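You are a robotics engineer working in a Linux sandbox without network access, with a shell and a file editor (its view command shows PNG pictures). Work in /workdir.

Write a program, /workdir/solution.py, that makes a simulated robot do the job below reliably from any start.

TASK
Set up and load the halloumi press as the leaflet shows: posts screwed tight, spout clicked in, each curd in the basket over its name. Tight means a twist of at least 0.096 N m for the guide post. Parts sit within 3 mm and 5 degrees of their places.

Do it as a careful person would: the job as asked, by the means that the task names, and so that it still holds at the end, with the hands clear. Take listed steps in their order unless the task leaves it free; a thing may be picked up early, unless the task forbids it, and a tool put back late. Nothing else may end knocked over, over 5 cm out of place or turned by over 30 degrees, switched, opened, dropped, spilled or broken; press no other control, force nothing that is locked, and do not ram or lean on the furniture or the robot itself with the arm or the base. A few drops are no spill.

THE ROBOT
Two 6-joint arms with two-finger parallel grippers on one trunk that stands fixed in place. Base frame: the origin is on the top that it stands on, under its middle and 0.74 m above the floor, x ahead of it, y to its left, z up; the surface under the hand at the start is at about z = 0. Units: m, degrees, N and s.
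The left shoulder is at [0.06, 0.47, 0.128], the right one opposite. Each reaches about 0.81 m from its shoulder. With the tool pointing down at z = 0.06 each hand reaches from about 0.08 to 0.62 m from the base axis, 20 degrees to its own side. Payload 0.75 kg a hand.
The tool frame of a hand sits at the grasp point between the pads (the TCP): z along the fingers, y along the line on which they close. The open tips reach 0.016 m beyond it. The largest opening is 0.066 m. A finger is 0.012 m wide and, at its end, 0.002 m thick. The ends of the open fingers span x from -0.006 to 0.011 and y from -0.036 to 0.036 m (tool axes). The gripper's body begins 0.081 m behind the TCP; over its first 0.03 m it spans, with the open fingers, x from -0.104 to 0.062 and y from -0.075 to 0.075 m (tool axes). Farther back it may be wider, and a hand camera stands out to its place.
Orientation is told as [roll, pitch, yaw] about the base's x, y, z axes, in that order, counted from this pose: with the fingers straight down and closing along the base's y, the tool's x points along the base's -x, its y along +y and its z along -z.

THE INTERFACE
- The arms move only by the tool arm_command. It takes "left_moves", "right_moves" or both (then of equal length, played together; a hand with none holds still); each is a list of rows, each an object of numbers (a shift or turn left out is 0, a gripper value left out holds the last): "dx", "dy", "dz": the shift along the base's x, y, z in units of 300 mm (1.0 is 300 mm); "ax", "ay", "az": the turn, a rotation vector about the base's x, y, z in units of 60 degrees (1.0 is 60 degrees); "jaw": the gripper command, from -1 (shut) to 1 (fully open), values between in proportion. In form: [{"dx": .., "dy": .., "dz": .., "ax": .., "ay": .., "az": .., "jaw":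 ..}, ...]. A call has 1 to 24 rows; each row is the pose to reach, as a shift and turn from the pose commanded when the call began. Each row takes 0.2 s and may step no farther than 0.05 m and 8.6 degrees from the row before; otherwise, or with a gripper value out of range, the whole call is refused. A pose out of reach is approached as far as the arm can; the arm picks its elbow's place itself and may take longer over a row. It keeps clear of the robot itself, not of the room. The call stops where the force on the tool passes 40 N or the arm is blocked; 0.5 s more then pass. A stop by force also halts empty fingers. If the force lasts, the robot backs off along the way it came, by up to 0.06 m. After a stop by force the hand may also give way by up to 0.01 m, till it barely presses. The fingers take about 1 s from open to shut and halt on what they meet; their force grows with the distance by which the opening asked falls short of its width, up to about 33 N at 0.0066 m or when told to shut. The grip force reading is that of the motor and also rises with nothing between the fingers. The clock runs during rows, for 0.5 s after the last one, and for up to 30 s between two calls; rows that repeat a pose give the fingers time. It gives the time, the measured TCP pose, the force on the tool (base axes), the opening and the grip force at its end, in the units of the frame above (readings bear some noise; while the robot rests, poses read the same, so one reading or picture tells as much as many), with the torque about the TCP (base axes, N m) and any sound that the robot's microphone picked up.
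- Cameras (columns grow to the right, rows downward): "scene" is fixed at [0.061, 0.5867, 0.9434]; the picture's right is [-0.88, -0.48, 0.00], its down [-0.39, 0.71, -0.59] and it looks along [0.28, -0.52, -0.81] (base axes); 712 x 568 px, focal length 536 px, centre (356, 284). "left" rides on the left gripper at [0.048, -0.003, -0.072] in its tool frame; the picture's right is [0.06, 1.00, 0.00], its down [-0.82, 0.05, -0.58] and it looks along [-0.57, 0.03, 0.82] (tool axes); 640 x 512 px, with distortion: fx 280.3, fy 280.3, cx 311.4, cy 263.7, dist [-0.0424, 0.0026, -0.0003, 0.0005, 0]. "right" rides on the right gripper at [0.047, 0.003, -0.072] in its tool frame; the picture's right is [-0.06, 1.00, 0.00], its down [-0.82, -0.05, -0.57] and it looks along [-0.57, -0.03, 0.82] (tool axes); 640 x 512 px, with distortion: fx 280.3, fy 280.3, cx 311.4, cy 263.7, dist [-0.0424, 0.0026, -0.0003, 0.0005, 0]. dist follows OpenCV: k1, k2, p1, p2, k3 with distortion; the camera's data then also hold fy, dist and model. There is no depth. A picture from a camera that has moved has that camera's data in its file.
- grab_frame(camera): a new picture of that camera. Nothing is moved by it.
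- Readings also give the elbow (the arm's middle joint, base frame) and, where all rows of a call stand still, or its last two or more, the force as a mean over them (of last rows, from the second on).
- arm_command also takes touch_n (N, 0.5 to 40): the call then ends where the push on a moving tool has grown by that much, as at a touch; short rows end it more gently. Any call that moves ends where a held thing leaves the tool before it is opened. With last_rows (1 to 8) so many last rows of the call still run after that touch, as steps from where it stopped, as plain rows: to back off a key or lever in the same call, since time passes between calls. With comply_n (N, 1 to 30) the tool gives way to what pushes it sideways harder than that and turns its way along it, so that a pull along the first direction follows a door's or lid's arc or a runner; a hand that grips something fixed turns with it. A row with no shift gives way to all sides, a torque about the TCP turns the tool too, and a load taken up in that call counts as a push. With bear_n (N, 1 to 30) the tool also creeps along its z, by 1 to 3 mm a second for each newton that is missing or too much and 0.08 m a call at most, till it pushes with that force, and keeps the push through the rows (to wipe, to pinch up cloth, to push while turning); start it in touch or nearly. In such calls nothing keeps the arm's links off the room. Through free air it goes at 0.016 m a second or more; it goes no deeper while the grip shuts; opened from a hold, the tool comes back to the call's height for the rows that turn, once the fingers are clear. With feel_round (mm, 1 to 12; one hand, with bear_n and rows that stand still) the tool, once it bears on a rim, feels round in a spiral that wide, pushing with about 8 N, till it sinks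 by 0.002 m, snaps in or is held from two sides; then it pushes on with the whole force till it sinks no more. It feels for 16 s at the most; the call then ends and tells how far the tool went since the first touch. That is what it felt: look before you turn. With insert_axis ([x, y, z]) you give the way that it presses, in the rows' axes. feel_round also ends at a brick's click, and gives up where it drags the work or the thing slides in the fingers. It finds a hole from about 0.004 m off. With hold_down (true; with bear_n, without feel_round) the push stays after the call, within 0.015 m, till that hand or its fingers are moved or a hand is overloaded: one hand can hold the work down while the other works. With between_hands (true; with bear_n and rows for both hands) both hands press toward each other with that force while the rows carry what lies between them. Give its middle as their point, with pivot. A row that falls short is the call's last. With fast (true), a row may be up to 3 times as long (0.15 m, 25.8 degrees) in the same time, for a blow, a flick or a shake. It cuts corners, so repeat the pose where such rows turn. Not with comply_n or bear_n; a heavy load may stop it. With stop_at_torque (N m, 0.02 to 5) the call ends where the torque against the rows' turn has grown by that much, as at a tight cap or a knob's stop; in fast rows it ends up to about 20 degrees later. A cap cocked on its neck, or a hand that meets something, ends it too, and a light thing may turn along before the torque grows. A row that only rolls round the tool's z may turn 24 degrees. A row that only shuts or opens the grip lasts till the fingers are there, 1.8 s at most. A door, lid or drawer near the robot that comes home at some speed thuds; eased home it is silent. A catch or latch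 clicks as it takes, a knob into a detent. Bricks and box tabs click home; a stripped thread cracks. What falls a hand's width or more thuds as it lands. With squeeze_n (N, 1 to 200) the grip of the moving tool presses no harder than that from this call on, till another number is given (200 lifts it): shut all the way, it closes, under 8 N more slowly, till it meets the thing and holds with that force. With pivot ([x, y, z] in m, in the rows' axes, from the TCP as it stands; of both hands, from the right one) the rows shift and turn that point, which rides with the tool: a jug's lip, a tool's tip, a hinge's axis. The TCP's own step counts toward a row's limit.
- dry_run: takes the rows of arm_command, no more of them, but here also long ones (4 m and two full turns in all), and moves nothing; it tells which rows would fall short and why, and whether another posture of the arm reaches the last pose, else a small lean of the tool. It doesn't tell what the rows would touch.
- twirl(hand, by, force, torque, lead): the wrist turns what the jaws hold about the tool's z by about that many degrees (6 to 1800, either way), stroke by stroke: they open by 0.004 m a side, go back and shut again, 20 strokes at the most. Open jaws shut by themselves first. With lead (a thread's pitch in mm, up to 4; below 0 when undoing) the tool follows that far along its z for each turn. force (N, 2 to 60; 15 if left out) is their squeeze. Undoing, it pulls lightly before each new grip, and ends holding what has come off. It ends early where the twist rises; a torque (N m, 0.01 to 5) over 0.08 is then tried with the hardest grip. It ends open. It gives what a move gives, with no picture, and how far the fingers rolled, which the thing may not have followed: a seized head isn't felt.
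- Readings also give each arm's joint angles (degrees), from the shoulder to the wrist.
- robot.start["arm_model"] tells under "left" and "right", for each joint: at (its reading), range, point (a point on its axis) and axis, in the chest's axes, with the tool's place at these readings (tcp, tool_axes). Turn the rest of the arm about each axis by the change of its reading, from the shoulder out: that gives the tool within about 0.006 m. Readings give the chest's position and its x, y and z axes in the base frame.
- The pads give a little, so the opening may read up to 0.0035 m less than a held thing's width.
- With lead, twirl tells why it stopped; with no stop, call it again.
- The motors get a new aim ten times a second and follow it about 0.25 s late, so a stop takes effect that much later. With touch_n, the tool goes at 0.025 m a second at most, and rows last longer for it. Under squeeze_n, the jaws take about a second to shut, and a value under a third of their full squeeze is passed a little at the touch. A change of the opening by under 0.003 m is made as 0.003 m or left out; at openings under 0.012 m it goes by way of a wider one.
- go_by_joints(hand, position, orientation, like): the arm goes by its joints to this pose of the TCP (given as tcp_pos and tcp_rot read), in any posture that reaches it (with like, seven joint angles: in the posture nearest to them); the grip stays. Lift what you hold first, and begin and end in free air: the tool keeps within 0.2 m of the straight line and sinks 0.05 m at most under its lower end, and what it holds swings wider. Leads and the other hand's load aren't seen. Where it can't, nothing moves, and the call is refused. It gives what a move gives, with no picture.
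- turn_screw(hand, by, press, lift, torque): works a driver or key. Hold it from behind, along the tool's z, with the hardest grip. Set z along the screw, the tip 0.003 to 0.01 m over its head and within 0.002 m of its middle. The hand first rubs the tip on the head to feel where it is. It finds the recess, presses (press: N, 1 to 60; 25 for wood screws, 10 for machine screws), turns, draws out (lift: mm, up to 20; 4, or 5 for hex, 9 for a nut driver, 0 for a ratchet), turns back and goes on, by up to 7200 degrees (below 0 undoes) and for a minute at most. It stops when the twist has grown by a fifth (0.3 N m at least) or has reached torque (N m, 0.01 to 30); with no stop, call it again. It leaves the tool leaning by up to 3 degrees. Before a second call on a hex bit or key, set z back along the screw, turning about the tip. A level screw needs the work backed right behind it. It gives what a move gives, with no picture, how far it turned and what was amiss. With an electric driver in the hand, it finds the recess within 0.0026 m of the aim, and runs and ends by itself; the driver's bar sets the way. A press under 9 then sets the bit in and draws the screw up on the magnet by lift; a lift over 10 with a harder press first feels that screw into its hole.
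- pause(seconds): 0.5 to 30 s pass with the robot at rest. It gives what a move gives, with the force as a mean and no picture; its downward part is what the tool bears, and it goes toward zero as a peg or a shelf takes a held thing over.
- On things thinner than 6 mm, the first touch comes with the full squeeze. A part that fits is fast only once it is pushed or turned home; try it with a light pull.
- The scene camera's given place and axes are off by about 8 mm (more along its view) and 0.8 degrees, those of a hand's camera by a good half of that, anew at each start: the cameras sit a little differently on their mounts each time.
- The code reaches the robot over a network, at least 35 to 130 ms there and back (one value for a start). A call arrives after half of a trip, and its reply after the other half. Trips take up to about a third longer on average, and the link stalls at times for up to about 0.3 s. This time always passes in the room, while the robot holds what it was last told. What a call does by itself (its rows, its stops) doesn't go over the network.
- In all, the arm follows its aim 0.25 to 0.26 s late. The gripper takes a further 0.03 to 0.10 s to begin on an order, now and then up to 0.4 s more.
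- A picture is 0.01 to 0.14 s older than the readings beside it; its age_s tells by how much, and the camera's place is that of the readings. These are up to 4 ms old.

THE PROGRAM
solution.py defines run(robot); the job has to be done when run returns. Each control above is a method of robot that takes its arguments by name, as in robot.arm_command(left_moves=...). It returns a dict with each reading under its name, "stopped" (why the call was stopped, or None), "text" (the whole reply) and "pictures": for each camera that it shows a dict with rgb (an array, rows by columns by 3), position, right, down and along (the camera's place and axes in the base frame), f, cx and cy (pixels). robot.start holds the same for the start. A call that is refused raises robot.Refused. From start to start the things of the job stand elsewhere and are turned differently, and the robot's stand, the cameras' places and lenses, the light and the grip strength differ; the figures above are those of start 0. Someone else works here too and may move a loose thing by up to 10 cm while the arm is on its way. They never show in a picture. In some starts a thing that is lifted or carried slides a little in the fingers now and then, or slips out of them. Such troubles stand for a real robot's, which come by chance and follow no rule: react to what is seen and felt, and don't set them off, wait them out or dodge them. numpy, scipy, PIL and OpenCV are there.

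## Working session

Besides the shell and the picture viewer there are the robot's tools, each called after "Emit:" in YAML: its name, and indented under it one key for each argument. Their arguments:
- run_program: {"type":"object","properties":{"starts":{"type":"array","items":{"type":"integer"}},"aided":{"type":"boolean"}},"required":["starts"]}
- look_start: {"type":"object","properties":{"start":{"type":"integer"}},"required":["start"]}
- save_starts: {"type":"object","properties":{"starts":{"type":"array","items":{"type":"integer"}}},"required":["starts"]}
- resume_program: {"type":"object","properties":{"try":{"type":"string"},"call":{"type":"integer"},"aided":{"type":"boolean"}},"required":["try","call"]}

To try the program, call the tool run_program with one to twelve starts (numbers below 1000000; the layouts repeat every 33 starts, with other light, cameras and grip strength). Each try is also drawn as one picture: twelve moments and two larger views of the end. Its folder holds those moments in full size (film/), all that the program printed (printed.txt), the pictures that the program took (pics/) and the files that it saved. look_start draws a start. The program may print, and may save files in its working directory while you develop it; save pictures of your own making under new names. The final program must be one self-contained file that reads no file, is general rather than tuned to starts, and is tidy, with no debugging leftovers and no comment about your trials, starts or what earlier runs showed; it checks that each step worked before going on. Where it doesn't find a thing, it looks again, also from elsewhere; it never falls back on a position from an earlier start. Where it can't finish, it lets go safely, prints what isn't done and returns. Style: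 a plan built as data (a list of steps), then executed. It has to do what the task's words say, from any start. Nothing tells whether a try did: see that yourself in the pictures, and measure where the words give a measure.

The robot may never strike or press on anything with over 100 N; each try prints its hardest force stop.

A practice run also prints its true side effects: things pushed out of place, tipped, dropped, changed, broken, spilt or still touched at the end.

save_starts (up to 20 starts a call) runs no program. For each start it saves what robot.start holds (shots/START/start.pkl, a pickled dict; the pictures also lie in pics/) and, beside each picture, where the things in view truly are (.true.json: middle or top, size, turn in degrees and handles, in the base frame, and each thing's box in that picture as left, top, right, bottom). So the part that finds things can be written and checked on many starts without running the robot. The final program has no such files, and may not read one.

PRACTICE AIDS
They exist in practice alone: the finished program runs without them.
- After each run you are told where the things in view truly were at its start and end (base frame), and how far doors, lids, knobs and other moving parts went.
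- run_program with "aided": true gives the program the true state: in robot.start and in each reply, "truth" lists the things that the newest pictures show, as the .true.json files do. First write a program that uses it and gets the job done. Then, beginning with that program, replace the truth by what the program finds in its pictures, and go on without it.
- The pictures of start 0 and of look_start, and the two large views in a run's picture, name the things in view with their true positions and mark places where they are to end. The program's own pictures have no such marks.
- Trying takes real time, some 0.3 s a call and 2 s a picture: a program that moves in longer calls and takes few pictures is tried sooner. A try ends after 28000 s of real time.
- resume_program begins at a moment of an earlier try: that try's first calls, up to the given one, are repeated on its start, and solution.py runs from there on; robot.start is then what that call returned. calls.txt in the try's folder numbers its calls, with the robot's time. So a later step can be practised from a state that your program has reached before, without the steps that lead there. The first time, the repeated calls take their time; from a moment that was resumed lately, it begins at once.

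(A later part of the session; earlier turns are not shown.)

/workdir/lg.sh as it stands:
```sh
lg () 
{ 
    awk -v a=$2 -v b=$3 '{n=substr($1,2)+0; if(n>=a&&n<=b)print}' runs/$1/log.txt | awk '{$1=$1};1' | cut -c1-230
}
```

```bash
cd /workdir && . ./lg.sh; lg 032_start4 486 546 | grep -v "locate_board\|free_hands"; echo; lg 032_start6 1684 1731 | grep -v "locate_board\|free_hands"; echo; lg 032_start1 1066 1290 | grep -v "locate_board\|free_hands\|settle\|merit [0-9.]*$" | cut -c1-170; ls runs/032_start{1,3,4,6}/ov | grep stray | tr '\n' ' '
```

```text
[486] DROP curd [ 342.8 -372.8 110.9] lean 9
[487] BALK right the held thing left the tool q [ -1.3 -9.4 123.5 33.8 70.1 -97.3] tcp [ 344.1 -371.9 140.8] w 66.0 f 0.1 F [ 4.6 -0.2 0.6] M [-0.06, 0.09, -0.02]
[487] TROUBLE step 10 the right arm was stopped: the held thing left the tool
[503] -- find_again curd
[515] stray curd merit 1.11 [ 332.2 -431.9 22.6] lean 85
[515] stray curd merit 0.63 [ 331.6 -433.4 24.3] lean 100
[515] stray curd merit 0.49 [ 332.1 -431.6 22.1] lean 2
[523] measure board found 0.91 moved [ 0.2 0.1 -0.8 0. 0.1 0.1]
[523] measure board found 0.91 moved [ 0. -0. -0.8 0. 0. 0. ]
[523] measure board found 0.90 moved [ 0.2 -0. -0.9 0. 0. -0. ]
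[523] measure basket found 0.97 moved [ 1.4 -0.6 -0.7 0.1 0.1 -0. ]
[523] merit 1.09
[523] PLACE basket [ 1.4 -0.5 -0.7 0.1 0.1 -0. ] misfit 0.52 board [479.7 55.6] -5.05
[523] TROUBLE step 10 no hand can bring the curd to its place
[546] measure board found 0.87 moved [-0.1 -0.2 -0.7 0. -0. 0.1]
[546] measure board found 0.94 moved [ 0.1 -0.2 -1. 0. 0. -0. ]
[546] measure board found 0.88 moved [ 0.1 0.7 -1.3 0. -0. 0. ]
[546] measure basket found 0.96 moved [ 1.6 -0.5 -0.8 0.2 0.2 -0. ]
[546] merit 1.13
[546] PLACE basket [ 1.6 -0.4 -0.8 0.2 0.2 -0. ] misfit 0.57 board [479.6 55.4] -4.96
[546] TROUBLE step 10 no hand can bring the curd to its place

[1684] DROP weight [ 482.4 -142. 219.6] lean 13
[1685] !! heard: thud
[1685] BALK right the held thing left the tool q [ 35.4 17.5 69.7 7.1 66.4 -25.6] tcp [ 483.5 -141.3 231.5] w 65.6 f 0.0 F [-2.1 -2.1 -2.1] M [0.11, -0.03, 0.03]
[1685] TROUBLE step 18 the right arm was stopped: the held thing left the tool
[1699] -- find_again weight
[1716] stray weight merit 0.84 [ 461.4 -121.9 15.4] lean 0
[1716] stray weight merit 0.48 [ 461. -128.3 20.6] lean 77
[1716] stray weight merit 0.44 [ 460.5 -128.3 23.5] lean 82
[1716] TROUBLE step 18 no hand can bring the weight to its place
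[1731] TROUBLE step 18 no hand can bring the weight to its place

[1066] DROP spout [406.6 103.1 183.8] lean 1
[1067] !! heard: thud, thud
[1067] BALK left the held thing left the tool q [-47.7 30.4 51.4 5.5 93.9 -46.7] tcp [420.8 102.2 201.1] w 65.5 f 0.1 F [-2. 2.6 -1.6] M [-0.12, -0.05, -0.01]
[1067] TROUBLE step 3 the left arm was stopped: the held thing left the tool
[1080] -- find_again spout
[1097] stray spout merit 0.85 [376.6 223.9 7.7] lean 4
[1097] stray spout merit 0.67 [376.6 223.6 7. ] lean 173
[1097] stray spout merit 0.65 [375.1 223.9 10.3] lean 168
[1097] spout [376.6 223.9 7.7] left tilt 8/8 pinch [12. 0. 13.] cost 11.1 -> [ 95.1 115. 0. ]
[1105] sight spout found 0.80 moved [ 0.2 -0.6 0.6 -0. -0. -0.3]
[1109] sight spout found 0.79 moved [ 0.2 -0.3 0.2 -0. 0. 0.1]
[1111] grip w 23.0 f 32.9 F [ 0.8 -0.9 0.8] M [0.08, 0.0, 0.04]
[1113] fit_in_hand spout found 0.75 moved [-0.4 0.2 0.3 -0.2 0.1 0.4]
[1116] fit_in_hand spout found 0.88 moved [-0.1 0.7 -0.4 -1.9 2. -0.5]
[1119] lower to 0: 0.3 lateral [ 0.1 0.5 -0.1 -0.7] z [-0.6 -0.3] rot [-0.5 -0.2 0.1] w 23.0 f 33.5 F [-0.1 2.9 -0.1] M [-0.06, 0.0, -0.02]
[1122] spout [120.1 115.6 8.3] left tilt 16/16 pinch [12. 0. 13.] cost 5.6 -> [425.1 57. 66.5] final
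[1128] sight spout found 0.95 moved [ 0.4 1.4 -0.7 -0. 0. 0. ]
[1130] sight spout found 0.92 moved [ 0. -0. -0.6 -0. -0. -0. ]
[1132] grip w 22.8 f 32.7 F [ 0. 0. -0.6] M [-0.12, -0.02, -0.05]
[1134] fit_in_hand spout found 0.91 moved [ 0.1 1.1 -0.2 -0.2 -0.1 -0.1]
[1140] fit_in_hand spout found 0.84 moved [-0.1 -0.6 0.4 -0.1 -0.2 0.1]
[1140] aim board found 0.89 moved [ 0.5 -1.4 -0. 0. -0. -0. ]
[1148] lower to 10: 8.5 lateral [ 0.6 -0.7 0.9 -0.6 -0.4 -0.1 -0. 0.5 0.1 -0.6 0.4 -1. ] z [-0.1 1.4 0.6 0.7 0.1 1. ] rot [-1.1 -0.5 -0.4] w 22.8 f 33.5 F [-2.2 6.4 -2.1]
[1156] lower to 0: 4.2 lateral [-0. 0. -0.1 0.7 -0.3 1.4 -0.1 1.6] z [-2.3 -3.9 -4.1 -6.2] rot [-0.2 1. -0.1] w 22.8 f 32.8 F [ 0.1 -0.3 2.4] M [0.12, 0.02, -0.05]
[1157] press -10 [-0. 0. -0. 0.1 0. -0.2] w 22.8 f 33.4 F [0.3 0.7 5.4] M [-0.08, 0.03, -0.03]
[1158] press -15 [-0.1 -0. 0.1 -0. -0. -0.1] w 22.8 f 33.2 F [0.1 0.2 9.2] M [0.09, 0.05, -0.04]
[1159] press -20 [-0.1 -0. 0.2 0.3 -0.3 -0.3] w 22.8 f 32.1 F [-0.7 3.6 10.9] M [-0.21, -0.03, -0.05]
[1160] press -25 [-0.2 -0.1 0.6 -0.1 -0. -0. ] w 22.8 f 33.2 F [ 2. -1.3 16. ] M [-0.06, -0.05, 0.0]
[1161] press -30 [-0.1 -0.1 0.3 0.2 0. -0.2] w 22.8 f 32.6 F [ 0.2 2.7 17.5] M [-0.31, -0.07, -0.09]
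[1162] press -35 [ 0. -0.1 1.1 -0.4 -0. -0.2] w 23.0 f 32.5 F [ 1.8 -2.1 25.3] M [-0.06, -0.06, 0.04]
[1163] press -40 [-0. -0.3 1.4 0.1 -0.4 -0.5] w 23.0 f 32.8 F [-5. 8. 22.6] M [-0.47, -0.02, -0.13]
[1164] press -45 [ 0. -0.4 1.6 0. -0.1 -0.2] w 23.0 f 33.1 F [-3.6 5.7 25.3] M [-0.35, -0.26, -0.04]
[1165] press -50 [-0.2 -0.7 1.9 0.1 -0.3 -0.4] w 23.2 f 32.3 F [-3.5 5.6 28.3] M [-0.31, -0.27, -0.07]
[1165] TROUBLE step 3 the spout doesn't click in
[1165] -- set_down spout
[1171] fit_in_hand spout found 0.94 moved [ 0.3 0.7 -1.3 -3.1 -0.6 -1. ]
[1174] lower to 0: 0.0 lateral [-0.5 0.5 0.4 -0.3] z [ 0.8 -0. ] rot [-0.4 -0.1 0.1] w 23.2 f 32.8 F [ 0.3 0.5 -1.1] M [-0.11, 0.02, -0.03]
[1187] spout [120.1 117.1 7. ] left tilt 16/16 pinch [12. 0. 13.] cost 5.6 -> [425.1 56.9 66.5] final
[1193] sight spout found 0.93 moved [-0. 0.2 0.1 -0. 0. 0. ]
[1197] sight spout found 0.94 moved [ 0.1 0.1 -0.1 -0. -0. -0. ]
[1199] grip w 22.8 f 33.0 F [ 0.9 -1.8 0.7] M [0.15, -0.01, 0.03]
[1201] fit_in_hand spout found 0.91 moved [ 0.3 1.3 0.4 -0. -0.1 -0.2]
[1206] fit_in_hand spout found 0.81 moved [-0.2 -0.7 0.7 -0. -1.4 0.1]
[1206] aim board found 0.88 moved [ 0.4 -1.2 0. 0. -0. -0. ]
[1212] lower to 10: 10.1 lateral [-0. -0.3 0.2 -0.8 -0. 0. -0.8 0.7] z [ 0. -1.2 0.4 -0.6] rot [-0.1 0.4 -0.2] w 22.8 f 33.1 F [ 3.3 -5.8 -0.1] M [-0.05, -0.02, 0.01]
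[1217] lower to 0: 0.1 lateral [ 0.7 -0.6 -0.2 -0.1 0.4 -0.2 0. 0.6] z [-0.9 -0.6 -0.2 -0.1] rot [-0.4 -0.2 -0.1] w 22.8 f 32.9 F [ 5.3 -6.4 1.4] M [0.14, 0.08, -0.04]
[1218] press -10 [ 0. -0.3 0.3 -0.1 -0. 0.1] w 22.8 f 33.0 F [ 2.6 -6. 7.3] M [0.15, 0.12, -0.06]
[1219] press -15 [ 0.2 -0.3 0.4 -0.1 -0. 0.2] w 22.8 f 33.3 F [-0.6 3.1 6.8] M [0.07, -0.06, -0.1]
[1220] press -20 [-0.2 -0. 0.9 -0.2 -0.2 -0.1] w 22.8 f 32.3 F [ 2.3 -3.4 14.8] M [0.1, 0.12, -0.01]
[1221] press -25 [-0. -0.3 1. -0.2 0.1 0. ] w 22.8 f 32.3 F [-1.5 2.4 15. ] M [-0.04, -0.02, -0.05]
[1222] press -30 [ 0.4 -0.8 1.3 -0.1 -0.4 -0.2] w 22.8 f 32.7 F [-1.3 2.9 16.4] M [-0.16, -0.08, -0.05]
[1223] press -35 [ 0.5 -0.8 1.4 -0.1 -0.1 -0.1] w 22.8 f 33.6 F [-1.3 2.6 20.8] M [0.06, -0.02, -0.07]
[1224] !! heard: snap
[1224] press -40 [ 0.3 -0.5 2.6 -0.5 -0.3 -0.2] w 22.8 f 33.1 F [ 2.1 -6. 26.9] M [0.08, -0.2, 0.14]
[1237] measure board found 0.67 moved [-0.1 -0.7 0. 0. -0.2 -0. ]
[1237] measure board found 0.78 moved [ 0.1 -0.5 -0.4 -0. -0.1 -0.1]
[1237] measure board found 0.75 moved [ 0.1 1.2 -0.4 0. -0. -0. ]
[1237] measure spout found 0.81 moved [ 0.3 -0.2 -0. 0. -0. 0.6]
[1237] PLACE spout [-0.3 0.2 -0. -0. 0. 0.6] misfit 0.12 board [475.9 59.1] 3.09
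[1237] === STEP 4 basket
[1237] SAVED
[1237] basket [341.3 307.1 17.9] left tilt 8/8 pinch [-0. -0. 32.] cost 5.1 -> [470.5 157.9 86. ] final
[1242] sight basket found 0.98 moved [-1.5 -0.8 0.2 -0. 0. -0. ]
[1244] sight basket found 0.96 moved [-0.2 0.2 0.1 -0. 0. -0. ]
[1247] grip w 54.5 f 9.6 F [ 1. -0.5 0.1] M [0.04, -0.07, 0.06]
[1249] fit_in_hand basket found 0.93 moved [-0. 1.1 -0.2 -0. 0. 0. ]
[1249] TROUBLE step 4 the left arm has no clear way
[1249] -- set_down basket
[1251] fit_in_hand basket found 0.93 moved [ 0.1 -0.1 -0.2 0. 0. -0. ]
[1254] lower to 0: 0.3 lateral [-0.1 -0.6 -0.3 0.2] z [ 0.5 -0.3] rot [-0.3 -0.2 -0.1] w 54.5 f 9.9 F [ 0.4 -0.6 -0.3] M [-0.03, -0.03, 0.01]
[1268] basket [339.9 306.2 18.5] left tilt 8/8 pinch [ 0. -0. 32.] cost 5.1 -> [470.2 158.5 86. ] final
[1273] sight basket found 0.97 moved [ 0.3 0.2 -0.6 -0. 0. -0. ]
[1277] sight basket found 0.97 moved [ 0.1 -0.3 0.1 -0. 0. -0. ]
[1280] grip w 55.7 f 9.6 F [ 1. -1.9 -0.7] M [0.03, -0.06, 0.04]
[1282] fit_in_hand basket found 0.95 moved [-0.1 1.1 -0.1 -0. -0.1 0. ]
[1282] TROUBLE step 4 the left arm has no clear way
[1282] -- set_down basket
[1284] fit_in_hand basket found 0.94 moved [ 0.4 -0. -0.2 0. -0. 0. ]
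[1288] lower to 0: 0.3 lateral [-0.9 0.6 -0.5 0.2 -0.3 0.3] z [-1.1 -0.5 -0.3] rot [-0.1 -0.3 -0. ] w 55.7 f 10.4 F [ 0.5 -1.2 1.4] M [0.14, 0.05, 0.02]
0109_post_stray_107.jpg 0120_post_stray_120.jpg 0130_post_stray_122.jpg 0130_post_stray_130.jpg 0376_cup_stray_366.jpg 0376_cup_stray_371.jpg 0391_cup_stray_381.jpg 0391_cup_stray_388.jpg 0407_cup_stray_395.jpg 0422_cup_stray_410.jpg 0438_cup_stray_427.jpg 0438_cup_stray_434.jpg 0450_cup_stray_448.jpg 0462_cup_stray_454.jpg 0462_cup_stray_456.jpg 0472_cup_stray_467.jpg 0503_cup_stray_495.jpg 0519_cup_stray_507.jpg 0519_cup_stray_519.jpg 0533_cup_stray_528.jpg 0533_cup_stray_530.jpg 0544_cup_stray_539.jpg 0575_cup_stray_567.jpg 0591_cup_stray_579.jpg 0591_cup_stray_587.jpg 0605_cup_stray_595.jpg 0605_cup_stray_602.jpg 0616_cup_stray_611.jpg 0647_cup_stray_639.jpg 0663_cup_stray_651.jpg 0663_cup_stray_659.jpg 0676_cup_stray_666.jpg 0676_cup_stray_671.jpg 0687_cup_stray_682.jpg 0718_cup_stray_710.jpg 0734_cup_stray_722.jpg 0734_cup_stray_725.jpg 0748_cup_stray_738.jpg 0748_cup_stray_745.jpg 0759_cup_stray_754.jpg 0790_cup_stray_782.jpg 0790_cup_stray_790.jpg 0806_cup_stray_794.jpg 0806_cup_stray_802.jpg 0820_cup_stray_810.jpg 0820_cup_stray_817.jpg 0831_cup_stray_826.jpg 0862_cup_stray_854.jpg 0862_cup_stray_862.jpg 0877_cup_stray_865.jpg 0891_cup_stray_881.jpg 0891_cup_stray_886.jpg 0902_cup_stray_897.jpg 0933_cup_stray_925.jpg 0933_cup_stray_933.jpg 0948_cup_stray_936.jpg 0948_cup_stray_944.jpg 0962_cup_stray_952.jpg 0962_cup_stray_959.jpg 0973_cup_stray_968.jpg 1004_cup_stray_996.jpg 1020_cup_stray_1008.jpg 1034_cup_stray_1024.jpg 1034_cup_stray_1029.jpg 1045_cup_stray_1040.jpg 1097_spout_stray_1085.jpg 1097_spout_stray_1088.jpg 1420_basket_stray_1413.jpg 1420_basket_stray_1420.jpg 1573_basket_stray_1566.jpg 1573_basket_stray_1570.jpg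 0153_post_stray_147.jpg 0153_post_stray_150.jpg 0171_post_stray_166.jpg 0182_post_stray_174.jpg 0182_post_stray_182.jpg 0383_cup_stray_377.jpg 0383_cup_stray_380.jpg 0452_spout_stray_449.jpg 0452_spout_stray_452.jpg 0491_spout_stray_482.jpg 0491_spout_stray_491.jpg 0591_basket_stray_584.jpg 0591_basket_stray_591.jpg 0673_basket_stray_660.jpg 0692_basket_stray_692.jpg 0709_basket_stray_698.jpg 0736_basket_stray_730.jpg 0736_basket_stray_734.jpg 0770_basket_stray_754.jpg 0770_basket_stray_762.jpg 0790_basket_stray_778.jpg 0815_basket_stray_809.jpg 0815_basket_stray_813.jpg 0848_basket_stray_832.jpg 0848_basket_stray_848.jpg 0868_basket_stray_856.jpg 0868_basket_stray_868.jpg 0887_basket_stray_887.jpg 0906_basket_stray_891.jpg 0906_basket_stray_901.jpg 0924_basket_stray_910.jpg 0924_basket_stray_917.jpg 0936_basket_stray_928.jpg 0957_basket_stray_957.jpg 0986_basket_stray_975.jpg 1019_basket_stray_1009.jpg 1037_basket_stray_1027.jpg 1037_basket_stray_1032.jpg 1053_basket_stray_1043.jpg 1066_basket_stray_1057.jpg 1066_basket_stray_1063.jpg 1077_basket_stray_1069.jpg 1088_basket_stray_1084.jpg 1106_basket_stray_1091.jpg 1106_basket_stray_1101.jpg 1123_basket_stray_1115.jpg 1140_basket_stray_1130.jpg 1140_basket_stray_1132.jpg 1159_basket_stray_1159.jpg 1187_basket_stray_1181.jpg 1187_basket_stray_1187.jpg 0089_basket_stray_82.jpg 0089_basket_stray_89.jpg 0301_curd_stray_295.jpg 0301_curd_stray_301.jpg 0515_curd_stray_510.jpg 0515_curd_stray_513.jpg 0417_curd_stray_405.jpg 0417_curd_stray_417.jpg 0434_curd_stray_425.jpg 0434_curd_stray_434.jpg 0637_curd_stray_631.jpg 0637_curd_stray_637.jpg 0967_follower_stray_957.jpg 0967_follower_stray_967.jpg 1026_follower_stray_1017.jpg 1026_follower_stray_1026.jpg 1133_follower_stray_1123.jpg 1133_follower_stray_1128.jpg 1186_follower_stray_1176.jpg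 1327_beam_stray_1317.jpg 1327_beam_stray_1322.jpg 1345_beam_stray_1332.jpg 1345_beam_stray_1341.jpg 1354_beam_stray_1352.jpg 1365_beam_stray_1358.jpg 1365_beam_stray_1361.jpg 1381_beam_stray_1368.jpg 1381_beam_stray_1379.jpg 1392_beam_stray_1392.jpg 1408_beam_stray_1396.jpg 1408_beam_stray_1399.jpg 1421_beam_stray_1411.jpg 1421_beam_stray_1417.jpg 1438_beam_stray_1428.jpg 1438_beam_stray_1433.jpg 1455_beam_stray_1455.jpg 1470_beam_stray_1463.jpg 1470_beam_stray_1470.jpg 1481_beam_stray_1473.jpg 1493_beam_stray_1491.jpg 1507_beam_stray_1497.jpg 1507_beam_stray_1507.jpg 1520_beam_stray_1513.jpg 1520_beam_stray_1520.jpg 1535_beam_stray_1528.jpg 1535_beam_stray_1532.jpg 1716_weight_stray_1708.jpg 1716_weight_stray_1713.jpg 
```

```bash
cd /workdir && wc -l src/*.py && cat build.py && cat ed.py && cat lg.sh
```

```text
  147 src/a_base.py
  134 src/b_shapes.py
  249 src/c_sight.py
  193 src/d_arm.py
  114 src/e_calibration.py
  253 src/f_finding.py
  329 src/g_planning.py
  551 src/h_workshop.py
 1970 total
import glob,sys
src=''.join(open(f).read() for f in sorted(glob.glob('/workdir/src/*.py'))).rstrip()+'\n'
open('/workdir/core.py','w').write(src)
if len(sys.argv)>1:
    extra=''.join('\n\n'+open(f).read() for f in sys.argv[1:] if f!='final')
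    open('/workdir/solution.py','w').write(src+extra)
def sub(p,a,b):
    p='/workdir/src/'+[f for f in __import__('os').listdir('/workdir/src') if f.startswith(p)][0] if len(p)==1 else p
    s=open(p).read(); assert s.count(a)==1,(p,a,s.count(a)); open(p,'w').write(s.replace(a,b))
def between(p,a,b,new):
    p='/workdir/src/'+[f for f in __import__('os').listdir('/workdir/src') if f.startswith(p)][0] if len(p)==1 else p
    s=open(p).read(); assert s.count(a)==1,(p,a,s.count(a)); i=s.index(a); j=s.index(b,i); open(p,'w').write(s[:i]+new+s[j:])
lg () 
{ 
    awk -v a=$2 -v b=$3 '{n=substr($1,2)+0; if(n>=a&&n<=b)print}' runs/$1/log.txt | awk '{$1=$1};1' | cut -c1-230
}
```

```bash
cd /workdir && cat src/h_workshop.py
```

```text
# -------------------------------------------------------------------- looking

SURVEY = [(-15, 0.26, 0.28, -8, 0, 25), (-15, 0.40, 0.26, 8, -20, -20), (0, 0.47, 0.24, 10, 0, 0),
          (20, 0.46, 0.25, 8, 18, 25), (17, 0.37, 0.27, 0, 0, -60), (17, 0.24, 0.32, 0, 22, 0),
          (45, 0.25, 0.28, -12, 0, -25), (49, 0.38, 0.29, 12, -22, 15), (45, 0.52, 0.28, 24, 0, -15),
          (70, 0.47, 0.26, 10, 15, 0), (75, 0.38, 0.25, -5, 0, 60), (85, 0.27, 0.29, -5, -18, 0)]
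PATCHES = np.array([(x, y, 0.03) for x in (0.15, 0.4, 0.65) for y in (-0.5, -0.25, 0, 0.25, 0.5)])
PATCH = np.array([(x, y, 0) for x in (-0.1, 0, 0.1) for y in (-0.1, 0, 0.1)])
NEARBY = dict(x=5, y=5, z=3, yaw=4)
ASKEW = dict(x=4, y=4, z=4, roll=5, pitch=5, yaw=2)
PERCHED = dict(x=7, y=7, z=7, roll=12, pitch=12, yaw=4)
FIT_DOUBT = dict(x=1.5, y=1.5, z=1.5, roll=0.5, pitch=0.5, yaw=1.5)


class Table:
    """The two arms, and what their cameras have shown of the things on the table."""

    def __init__(self, robot):
        self.arms, self.things, self.names = [Arm(robot, hand) for hand in HANDS], [], {}

    def all_of(self, kind):
        return [thing for thing in self.things if thing.kind == kind]

    def others(self, thing):
        return [other for other in self.things if other is not thing and not other.lost]

    def relief(self, without=None):
        return Relief([thing for thing in self.things if thing is not without])

    @property
    def board(self):
        return self.all_of("board")[0]

    def go(self, arm, goal):
        for path in route(arm, goal, self.relief(arm.cargo)):
            arm.follow(path)

    def park(self, arm):
        if np.abs(arm.q - stance(arm, *PARKED)).max() > 8 * DEG:
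            self.go(arm, stance(arm, *PARKED))

    def travel(self, arm, goal):
        """Parks the other arm and takes this one to these joint angles."""
        self.park(self.arms[arm is self.arms[0]])
        self.go(arm, goal)

    def look_at(self, points, count, distance, facing=UP):
        """Pictures of the points from up to so many sides."""
        views = []
        for arm, q in viewpoints(self.arms, points, self.relief(), count, distance, facing):
            with contextlib.suppress(Trouble):
                self.travel(arm, q)
                if arm.jaw < WIDEST:
                    arm.grip(WIDEST)
                views.append(arm.look())
        if not views:
            raise Trouble("no hand can get a look")
        return views

    def look_over(self, swing):
        """Pictures of the whole table from above, taken with the waists swung so many degrees inward."""
        views = []
        for arm in self.arms:
            arm.follow(np.linspace(arm.q, stance(arm, *PARKED)))
        for arm in self.arms:
            for inward, *place in SURVEY:
                arm.follow(np.linspace(arm.q, stance(arm, inward + swing, *place)))
                views.append(arm.look())
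            arm.follow(np.linspace(arm.q, stance(arm, *PARKED)))
        return views

    def survey(self):
        """Calibrates the arms by pictures of the table and finds all the things."""
        views = []
        for swing in (0, -9):
            views += self.look_over(swing)
            if calibrate(self.arms, views) < 0.6:
                for arm in self.arms:
                    learn_table_tint(arm, [view for view in views if view.arm is arm])
                self.things = find_things(views, dict.fromkeys(SCENERY, 1), [])
                if self.all_of("board") and self.all_of("leaflet"):
                    break
        else:
            raise Defeat("the board and the leaflet can't be made out")
        self.things += find_things(views, {kind: LOOKS[kind].count for kind in HANDLING}, self.things)
        for kind in HANDLING:
            for _ in range(LOOKS[kind].count - len(self.all_of(kind))):
                self.things.append(Thing(kind, self.board.pose, lost=True))
                self.find_again(self.things[-1])

    def read_name_pair(self, pair, count):
        """Reads two names on the board's front by the colour of their letters."""
        patches = {y: name_patch(self.board, y) for y in pair}
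        points = np.vstack([patch[::12, ::20].reshape(-1, 3) for patch in patches.values()])
        front, bodies = -self.board.pose[:3, 0], [(thing.shape, thing.pose) for thing in self.others(None)]
        views = self.look_at(points, count, 0.16, front)
        for y, patch in patches.items():
            inks = [redness_of_ink(patch, view) for view in views if view.shows(patch)[1].all()
                    and view.hidden(patch[::6, ::6].reshape(-1, 3) + front * MM, bodies).mean() < 0.15]
            if inks:
                self.names[y] = "chilli" if np.mean(inks) > 0.25 else "mint" if np.mean(inks) < -0.2 else "plain"

    def read_names(self):
        """Reads the names, and looks again at them and at the curds till the two agree."""
        curds = self.all_of("curd")
        for count in (1, 3, 5):
            for pair in (RING_Y[:2], RING_Y[2:]):
                self.read_name_pair(pair, count)
            for curd in curds if count > 1 else ():
                curd.flavour = flavour_of(curd, self.look_at(curd.marks, count - 1, 0.16), self.others(curd))
            if sorted(self.names.values()) == sorted(curd.flavour for curd in curds):
                return
        raise Defeat("the names don't match the curds that are seen")

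    def find_again(self, thing):
        """Looks for a lost thing round its last place and then, till it is seen clearly, all over the table."""
        found, merit = None, 0.5
        for middle in [thing.centre, *PATCHES[norm(PATCHES - thing.centre).argsort()]]:
            with contextlib.suppress(Trouble):
                views = self.look_at(middle + PATCH, 4, 0.24)
                for fit in find_stray(thing, views, self.others(thing), middle):
                    found, merit = max((found, merit), fit, key=lambda option: option[1])
            if merit > 0.7:
                break
        if not found:
            raise Defeat(f"a {thing.kind} isn't found")
        thing.placed &= bool(norm(found.centre - thing.centre) < 15 * MM)
        thing.pose, thing.lost = found.pose, False

    def refit(self, thing, views, plays, least=0.5):
        """Fits the thing anew within those plays, if it then has at least that merit. Tells whether it has."""
        others = self.others(thing)
        frame = dict(axes=about_z(heading(thing.pose)), pivot=thing.pose[:3, :3] @ thing.shape.centre)
        doubt, *plays = [spread_of(**play | dict(yaw=play["yaw"] * thing.turns), **frame)
                         for play in ({name: FIT_DOUBT[name] for name in plays[0]}, *plays)]
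        T, found = best_fit(thing.shape, thing.pose, views, doubt, plays, others)
        if merit_of(Thing(thing.kind, T), found, views, others) < least:
            return False
        thing.pose = T
        return True

    def board_shift(self, views, without=None, **play):
        """How far from its known pose these pictures show the board, with the parts on it."""
        board, play = self.board, play or dict(x=5, y=5, z=3)
        parts = [board] + [thing for thing in self.others(without) if thing.placed]
        pivot = np.mean([view.tool[:3, 3] for view in views], 0) - board.pose[:3, 3]
        T, found = best_fit(Assembly(parts), board.pose, views, spread_of(1.5, 1.5, 1.5, 0.1, 0.1, 0.3, pivot=pivot),
                            [spread_of(**play, pivot=pivot)], [thing for thing in self.others(None) if thing not in parts])
        if found < 0.45:
            raise Trouble("the board isn't where it was")
        return T @ inverse(board.pose)

    def move_board(self, shift):
        """Moves the board's pose, and those of the parts on it, by as much of the shift as lies along the table."""
        before, moved = self.board.pose, shift @ self.board.pose
        self.board.pose = pose(moved[:3, 3] * [1, 1, 0], about_z(heading(moved)))
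        for thing in self.things:
            if thing.placed:
                thing.pose = self.board.pose @ inverse(before) @ thing.pose

    def locate_board(self):
        """Looks at the board from end to end, for it may have been pushed; in need, from farther off."""
        views = []
        for y in (STUD_Y, -STUD_Y):
            points = np.array([(x, y * share, DECK + 5) for x in (FRONT, -FRONT) for share in (0, 0.5, 1.1)]) * MM
            views += self.look_at(apply(self.board.pose, points), 1, 0.2)
        try:
            self.move_board(self.board_shift(views, x=20, y=20, yaw=6))
        except Trouble:
            views += self.look_at(self.board.centre + PATCH, 4, 0.3)
            for found in find_things(views, {"board": 1}, []):
                self.move_board(found.pose @ inverse(self.board.pose))
        self.move_board(self.board_shift(views, x=3, y=3, z=2, yaw=1))


# ------------------------------------------------------------------- handling

SLIDES = [dict(x=4, z=4, pitch=10), dict(x=5, y=2, z=5, roll=5, pitch=10, yaw=5), dict(x=14, z=14, pitch=30)]
DODGES = np.array([(0, 0, 0), (0, 0, 0), (0, 1, 0), (0, -1, 0), (1.5, 0, 0), (-1.5, 0, 0)]) * MM
TIGHT = 0.096
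MOST_TURNING = 9 * 360
HARDEST_PRESS = 50


class Hands(Table):
    """What the hands do with the things.

    While fingers are round a thing, busy holds their arm and the opening that frees it.
    While a thing is off its support, carried holds its leg and a copy of it as it stood.
    """

    def __init__(self, robot):
        super().__init__(robot)
        self.busy, self.carried = None, None

    def fit_in_hand(self, leg, view):
        """Finds how the held thing lies in the fingers, where it may have slid."""
        arm, thing = leg.arm, leg.arm.cargo
        frame = dict(axes=arm.tool[:3, :3], pivot=apply(arm.tool, leg.grasp.pinch) - thing.pose[:3, 3])
        T, found = best_fit(thing.shape, thing.pose, [view], spread_of(1, 0.5, 1, 0.3, 0.4, 0.3, **frame),
                            [spread_of(**slide, **frame) for slide in SLIDES], self.others(thing))
        if found > 0.55:
            thing.pose = T
            arm.hold(thing)
        if not arm.holding or (leg.final and found <= 0.55):
            arm.balk(f"the {thing.kind} isn't seen in its fingers")

    def sight(self, arm, thing):
        """Checks from where the hand is that the thing is still there, and corrects its pose."""
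        thing.lost = not self.refit(thing, [arm.look()], [NEARBY], 0.35 if thing.placed else 0.5)
        if thing.lost:
            raise Trouble(f"the {thing.kind} isn't where it was")
        return thing.pose

    def approach(self, arm, T, opening):
        self.travel(arm, backward(arm.shoulder, standoff(T)))
        arm.grip(opening, squeeze_n=FULL_SQUEEZE)

    def close_on(self, arm, thing, width):
        arm.grip(0, squeeze_n=HANDLING[thing.kind].squeeze)
        thing.lost = not -3.5 * MM < arm.opening - width < 2 * MM
        if thing.lost:
            raise Trouble(f"the fingers didn't close on the {thing.kind}")

    def take(self, thing, leg):
        arm, grasp, handling = leg.arm, leg.grasp, HANDLING[thing.kind]
        self.approach(arm, thing.pose @ grasp.tool, grasp.opening)
        T = self.sight(arm, thing) @ grasp.tool
        near = nudged(T, 0.42 * twist_between(T, standoff(T)))
        self.busy = arm, grasp.opening
        arm.glide(near, 0.5)
        arm.settle(near, grasp.pinch)
        T = self.sight(arm, thing) @ grasp.tool
        arm.glide(shifted(T, 1.5 * MM * UP), 0.25)
        arm.settle(T, grasp.pinch, MM)
        self.close_on(arm, thing, grasp.hold.width * MM)
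        self.carried = leg, replace(thing)
        arm.hold(thing)
        arm.held[1, 3] -= apply(arm.held @ grasp.tool, grasp.pinch)[1]
        rise = handling.gates[0] * MM + HOVER if thing.placed else LIFT
        arm.load, arm.clicked, thing.placed = handling.weight, False, False
        arm.glide(shifted(arm.tool, rise * UP), 0.3)
        self.fit_in_hand(leg, arm.look())

    def lower(self, arm, seat, way, foot, end, arc):
        """Lowers the tool in small, well centred steps till it is so far above the seat, or is held up. Gives its height."""
        handling = HANDLING[arm.cargo.kind]
        height = aim = -arm.miss(seat, foot)[2]
        while height > end + 0.7 * MM:
            if aim > end and height < handling.plunge * MM:
                aim = end - MM
                arm.glide(shifted(seat, aim * way), 0.15, free=False)
            else:
                aim = max(aim - 4 * MM, end) if aim > end else aim - 2 * MM
                for _ in range(3 if aim > end else 1):
                    arm.inch(shifted(seat, aim * way), foot, arc, free=False)
                    if norm(arm.miss(shifted(seat, aim * way), foot)[:2]) < 0.9 * MM:
                        break
            before, height = height, -arm.miss(seat, foot)[2]
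            lag = 4.5 + 0.6 * handling.weight * (height > handling.slack * MM) + 3.5 * (before - height > 0.8 * MM)
            if height - aim > lag * MM:
                break
        return height

    def aim(self, leg):
        """Looks at the held thing and the board at once. Gives the target as this arm has to take it."""
        view = leg.arm.look()
        self.fit_in_hand(leg, view)
        return self.board_shift([view]) @ leg.target if leg.final else leg.target

    def descend(self, leg, target, gates, way):
        """Takes the held thing down through the gates to the target. Tells whether it got there."""
        arm, handling = leg.arm, HANDLING[leg.arm.cargo.kind]
        seat, foot, arc = target @ inverse(arm.held), arm.held[:3, 3], min(1.2 * DEG, 1.2 * MM / arm.cargo.shape.radius)
        for gate, end in zip(gates, [*gates[1:], 0]):
            arm.settle(shifted(seat, gate * way), foot, (0.6 if leg.final else 2) * MM, arc)
            height = self.lower(arm, seat, way, foot, end, arc)
            if height > end + (handling.slack if leg.final else 12) * MM:
                arm.glide(shifted(seat, (gates[0] + HOVER) * way), 0.25)
                return False
        if leg.final and not handling.guided:
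            arm.settle(shifted(seat, (max(height, 0) + 0.5 * MM) * way), foot, 0.7 * MM, arc)
            for depth in (1 * MM, 2.5 * MM):
                if arm.miss(seat, foot)[2] < 0:
                    arm.inch(shifted(seat, -depth * way), foot, arc, free=False)
        return True

    def bring(self, leg):
        """Carries the held thing to its target and lowers it there; where it is held up, a little to one side."""
        arm, kind = leg.arm, leg.arm.cargo.kind
        gates = np.array(HANDLING[kind].gates if leg.final else [6]) * MM
        way = UP + HANDLING[kind].slant * leg.target[:3, 0]
        self.travel(arm, backward(arm.shoulder, shifted(leg.target, (gates[0] + HOVER) * way) @ inverse(arm.held)))
        if not any(self.descend(leg, self.aim(leg) @ pose(aside), gates, way) for aside in DODGES):
            raise Trouble(f"the {kind} doesn't go down into its place")

    def let_go(self):
        """Opens the fingers and draws the hand back, by the first way that is within its reach."""
        arm, opening = self.busy
        arm.load, arm.cargo, self.carried = 0.0, None, None
        arm.relax()
        arm.grip(opening)
        self.busy = None
        for shift in ((standoff(arm.tool) - arm.tool)[:3, 3], -STANDOFF * arm.tool[:3, 2], 0.4 * STANDOFF * UP):
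            if arm.line(arm.tool, shifted(arm.tool, shift)) is not None:
                return arm.glide(shifted(arm.tool, shift), 0.3)

    def set_down(self, leg, origin):
        """Lifts the held thing clear and sets it down on the table: where it was taken, or else on a free spot."""
        arm, relief = leg.arm, self.relief(leg.arm.cargo)
        if not np.isfinite(relief.crowding(arm, arm.q[None], arm.opening, arm.cargo_skin)):
            with contextlib.suppress(Trouble):
                arm.glide(shifted(arm.tool, (HANDLING[origin.kind].gates[0] * MM + HOVER) * UP), 0.25)
        back = [replace(leg, target=origin.pose, final=False)] * (not origin.placed)
        for way in back + ways_down(leg, origin.kind, free_spots(origin, relief), relief)[:2]:
            with contextlib.suppress(Trouble):
                if arm.holding:
                    return self.bring(way)
        raise Trouble(f"the {origin.kind} can't be set down")

    def free_hands(self):
        """Sets down what is held and draws the hand back. What has slipped out is to be looked for under it."""
        if self.carried:
            leg, origin = self.carried
            if leg.arm.holding:
                self.set_down(leg, origin)
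            else:
                thing, below = leg.arm.cargo, leg.arm.tool[:3, 3] * [1, 1, 0]
                ends = [end for end in (origin, replace(origin, pose=leg.target, placed=leg.final))
                        if norm((end.centre - below)[:2]) < 0.06]
                end = (*ends, Thing(thing.kind, shifted(LOOKS[thing.kind].rest, below)))[0]
                thing.pose, thing.placed, thing.lost = end.pose, end.placed, True
        if self.busy:
            self.let_go()

    def carry_to(self, thing, goal, click):
        """Takes the thing to the goal on the board, by way of other spots where no one grasp serves."""
        for _ in range(6):
            relief = self.relief(thing)
            leg = first_leg(self.arms, thing, goal, relief)
            if leg.cost > 3 * COST_OF_A_LEG:
                leg = first_leg(self.arms, thing, goal, relief, free_spots(thing, relief))
            if leg.arm is None:
                break
            self.take(thing, leg)
            self.bring(leg)
            if leg.final and click:
                leg.arm.press(HARDEST_PRESS)
                if not leg.arm.clicked:
                    raise Trouble(f"the {thing.kind} doesn't click in")
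            thing.placed = leg.final
            if leg.final:
                return
            self.let_go()
        raise Trouble(f"no hand can bring the {thing.kind} to its place")

    def rehearse(self, arm, post, stroke, stretches):
        """Makes the stroke with open fingers. Gives it so corrected that the post keeps its place
        between them, and for each stretch the twist that is no more than the joints' friction."""
        arm.settle(shifted(stroke[0], self.sight(arm, post)[:3, 3]), STROKE_PINCH)
        seen, idle = [self.sight(arm, post)[:3, 3]], []
        path = backward(arm.shoulder, shifted(stroke, seen[0]))
        for stretch in stretches:
            arm.drive(path[stretch], relax=False)
            idle.append(arm.twist)
            seen.append(self.sight(arm, post)[:3, 3])
        arm.follow(path[::-1])
        drift = np.polynomial.polynomial.polyfit([0] + [stretch[-1] for stretch in stretches], seen, 2)
        drift = np.polynomial.polynomial.polyval(np.arange(len(stroke)), drift).T
        return shifted(stroke, drift - drift[0]), idle

    def screw(self, post):
        """Turns the post on its stud, stroke by stroke, till it keeps resisting with more than the twist that is asked."""
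        arm, stroke = best_stroke(self.arms, pose(post.pose[:3, 3]), self.relief(post))
        sweep, resisted = (len(stroke) - 1) * STROKE_STEP, []
        stretches = np.array_split(np.arange(1, len(stroke)), max(round(sweep / 35), 2))
        self.approach(arm, shifted(stroke[0], post.pose[:3, 3]), STROKE_OPENING)
        self.busy = arm, STROKE_OPENING
        stroke, idle = self.rehearse(arm, post, stroke, stretches)
        for _ in range(MOST_TURNING // sweep):
            before, tools = post.centre, shifted(stroke, self.sight(arm, post)[:3, 3])
            if norm((post.centre - before)[:2]) > 4 * MM:
                arm.balk("its strokes drag the board along")
            path = backward(arm.shoulder, tools)
            arm.settle(tools[0], STROKE_PINCH)
            self.close_on(arm, post, POST_WIDTH * MM)
            for stretch, friction in zip(stretches, idle):
                arm.drive(path[stretch], free=False, relax=False)
                resisted.append(arm.twist - friction > TIGHT)
                if sum(resisted[-4:]) >= 3:
                    return
            arm.grip(STROKE_OPENING)
            arm.follow(path[::-1])
        raise Trouble("the post doesn't get tight")

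    def stand_down(self):
        """Lets go of what is held and parks both arms, as far as that can be done."""
        for action in (self.free_hands, self.free_hands, *[functools.partial(self.park, arm) for arm in self.arms]):
            with contextlib.suppress(Trouble):
                action()


# ------------------------------------------------------------------- the steps

ALLOWED_SHIFT, ALLOWED_TURN = 3 * MM, 5 * DEG
SHARES = (0.75, 0.8, 0.85, 0.9, 0.95, 1, 1, 1, 1, 1)


@dataclass(frozen=True)
class Step:
    """A part, its seat and heading on the board in millimetres and degrees, how it is made fast there,
    and the steps whose parts it covers."""
    kind: str
    seat: tuple
    yaw: float = 0.0
    fastening: str = ""
    covers: tuple = ()

    def __str__(self):
        return f"the {self.kind} at {self.seat[1]:+.0f} mm along the board"

    def place(self, board):
        return board.pose @ pose(np.array(self.seat) * MM, about_z(self.yaw * DEG))


def misfit(thing, place):
    """How far the thing is from the place, as a share of what the task allows.
    A shift that its guides or its support rule out is likely an error of sight, and counts for less."""
    miss, sideways = inverse(place) @ thing.pose, 0.7 if HANDLING[thing.kind].guided else 1
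    shift = apply(miss, thing.shape.centre) - thing.shape.centre
    shift *= [sideways, sideways, 1 if shift[2] > 0 else 0.5]
    return max(norm(shift) / ALLOWED_SHIFT, max(lean(miss), np.arcsin(abs(miss[1, 0])) * thing.turns) / ALLOWED_TURN)


class Workshop(Hands):
    """Does the steps and checks them."""

    def __init__(self, robot):
        super().__init__(robot)
        self.parts, self.seated = {}, set()

    def choose(self, step):
        """The part that suits the step and is the easiest to bring."""
        flavour = self.names[step.seat[1]] if step.kind == "curd" else ""
        loose = [thing for thing in self.all_of(step.kind) if thing not in self.parts.values() and thing.flavour == flavour]
        goal = step.place(self.board)
        return min(loose, key=lambda thing: (first_leg(self.arms, thing, goal, self.relief(thing)).cost,
                                             abs(thing.centre[1])))

    def goal(self, step):
        """The step's place; for a part that stands free on another, halfway between that and the other's middle."""
        place = step.place(self.board)
        for below in step.covers if not HANDLING[step.kind].guided else ():
            place = shifted(place, (self.parts[below].centre - place[:3, 3]) * [0.5, 0.5, 0])
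        return place

    def tighten(self, step):
        """Screws the post down. That may walk the board, which is looked at anew."""
        post = self.parts[step]
        try:
            self.screw(post)
        finally:
            walk, post.pose = (post.pose - step.place(self.board))[:3, 3], step.place(self.board)
            self.move_board(pose(walk))
        self.seated.add(step)
        self.let_go()
        self.locate_board()

    def measure(self, step, count):
        """The misfit of the step's part, against the board, in pictures from so many sides."""
        thing = self.parts[step]
        views = self.look_at(replace(thing, pose=step.place(self.board)).marks, count, 0.16)
        self.move_board(self.board_shift(views, thing))
        for view in views:
            view.stand_at(inverse(self.board_shift([view], thing)) @ view.tool)
        thing.pose = step.place(self.board)
        thing.lost = not self.refit(thing, views, [ASKEW, PERCHED])
        return np.inf if thing.lost else misfit(thing, step.place(self.board))

    def fit(self, step, share):
        """Places and fastens the step's part unless that is done, and checks it to this share of what is allowed."""
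        for thing in self.all_of(step.kind):
            if thing.lost:
                self.find_again(thing)
        thing = self.parts[step] = self.parts.get(step) or self.choose(step)
        for below in step.covers if not thing.placed else ():
            self.complete(below, SHARES[3:])
        if not thing.placed or not (step in self.seated or step.fastening == "screw"):
            self.seated.discard(step)
            self.carry_to(thing, self.goal(step), step.fastening == "click")
            if step.fastening != "screw":
                self.seated.add(step)
            self.let_go()
        if step not in self.seated:
            self.tighten(step)
        if all(self.measure(step, count) > share for count in (2, 4)):
            if not step.fastening:
                self.seated.discard(step)
            raise Trouble(f"the {thing.kind} doesn't sit in its place")

    def complete(self, step, shares=SHARES):
        """Does the step. After trouble it frees the hands, looks at the board anew and tries again."""
        trouble = None
        for share in shares:
            try:
                if trouble:
                    self.free_hands()
                    self.locate_board()
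                return self.fit(step, share)
            except Trouble as reason:
                trouble = reason
        raise Defeat(trouble)


# ------------------------------------------------------------------- the plan

def layer(kind, height, below=None):
    """A step for each of the board's rings, each one covering that of the layer below."""
    return [Step(kind, (0, y, height), covers=(below[i],) if below else ()) for i, y in enumerate(RING_Y)]


BEAM_SEAT = DECK + BASKET_FLOOR + CURD_HEIGHT + FOLLOWER_HEIGHT
BASKETS = layer("basket", DECK)
CURDS = layer("curd", DECK + BASKET_FLOOR, BASKETS)
FOLLOWERS = layer("follower", DECK + BASKET_FLOOR + CURD_HEIGHT, CURDS)
PLAN = [
    *[Step("post", (0, y, DECK), fastening="screw") for y in (STUD_Y, -STUD_Y)],
    Step("cup", CUP_SEAT),
    Step("spout", CRADLE_SEAT, 180, "click"),
    *BASKETS,
    *CURDS,
    *FOLLOWERS,
    Step("beam", (0, 0, BEAM_SEAT), covers=tuple(FOLLOWERS)),
    *[Step("weight", (0, y, BEAM_SEAT + BEAM_TOP)) for y in (PEG_Y, -PEG_Y)],
]


def run(robot):
    shop, left = Workshop(robot), list(PLAN)
    try:
        shop.survey()
        shop.read_names()
        while left:
            shop.complete(left[0])
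            left.pop(0)
    except (Trouble, Defeat) as reason:
        print(f"Stopped, for {reason}. Not done: {'; '.join(map(str, left))}.")
    finally:
        shop.stand_down()
```

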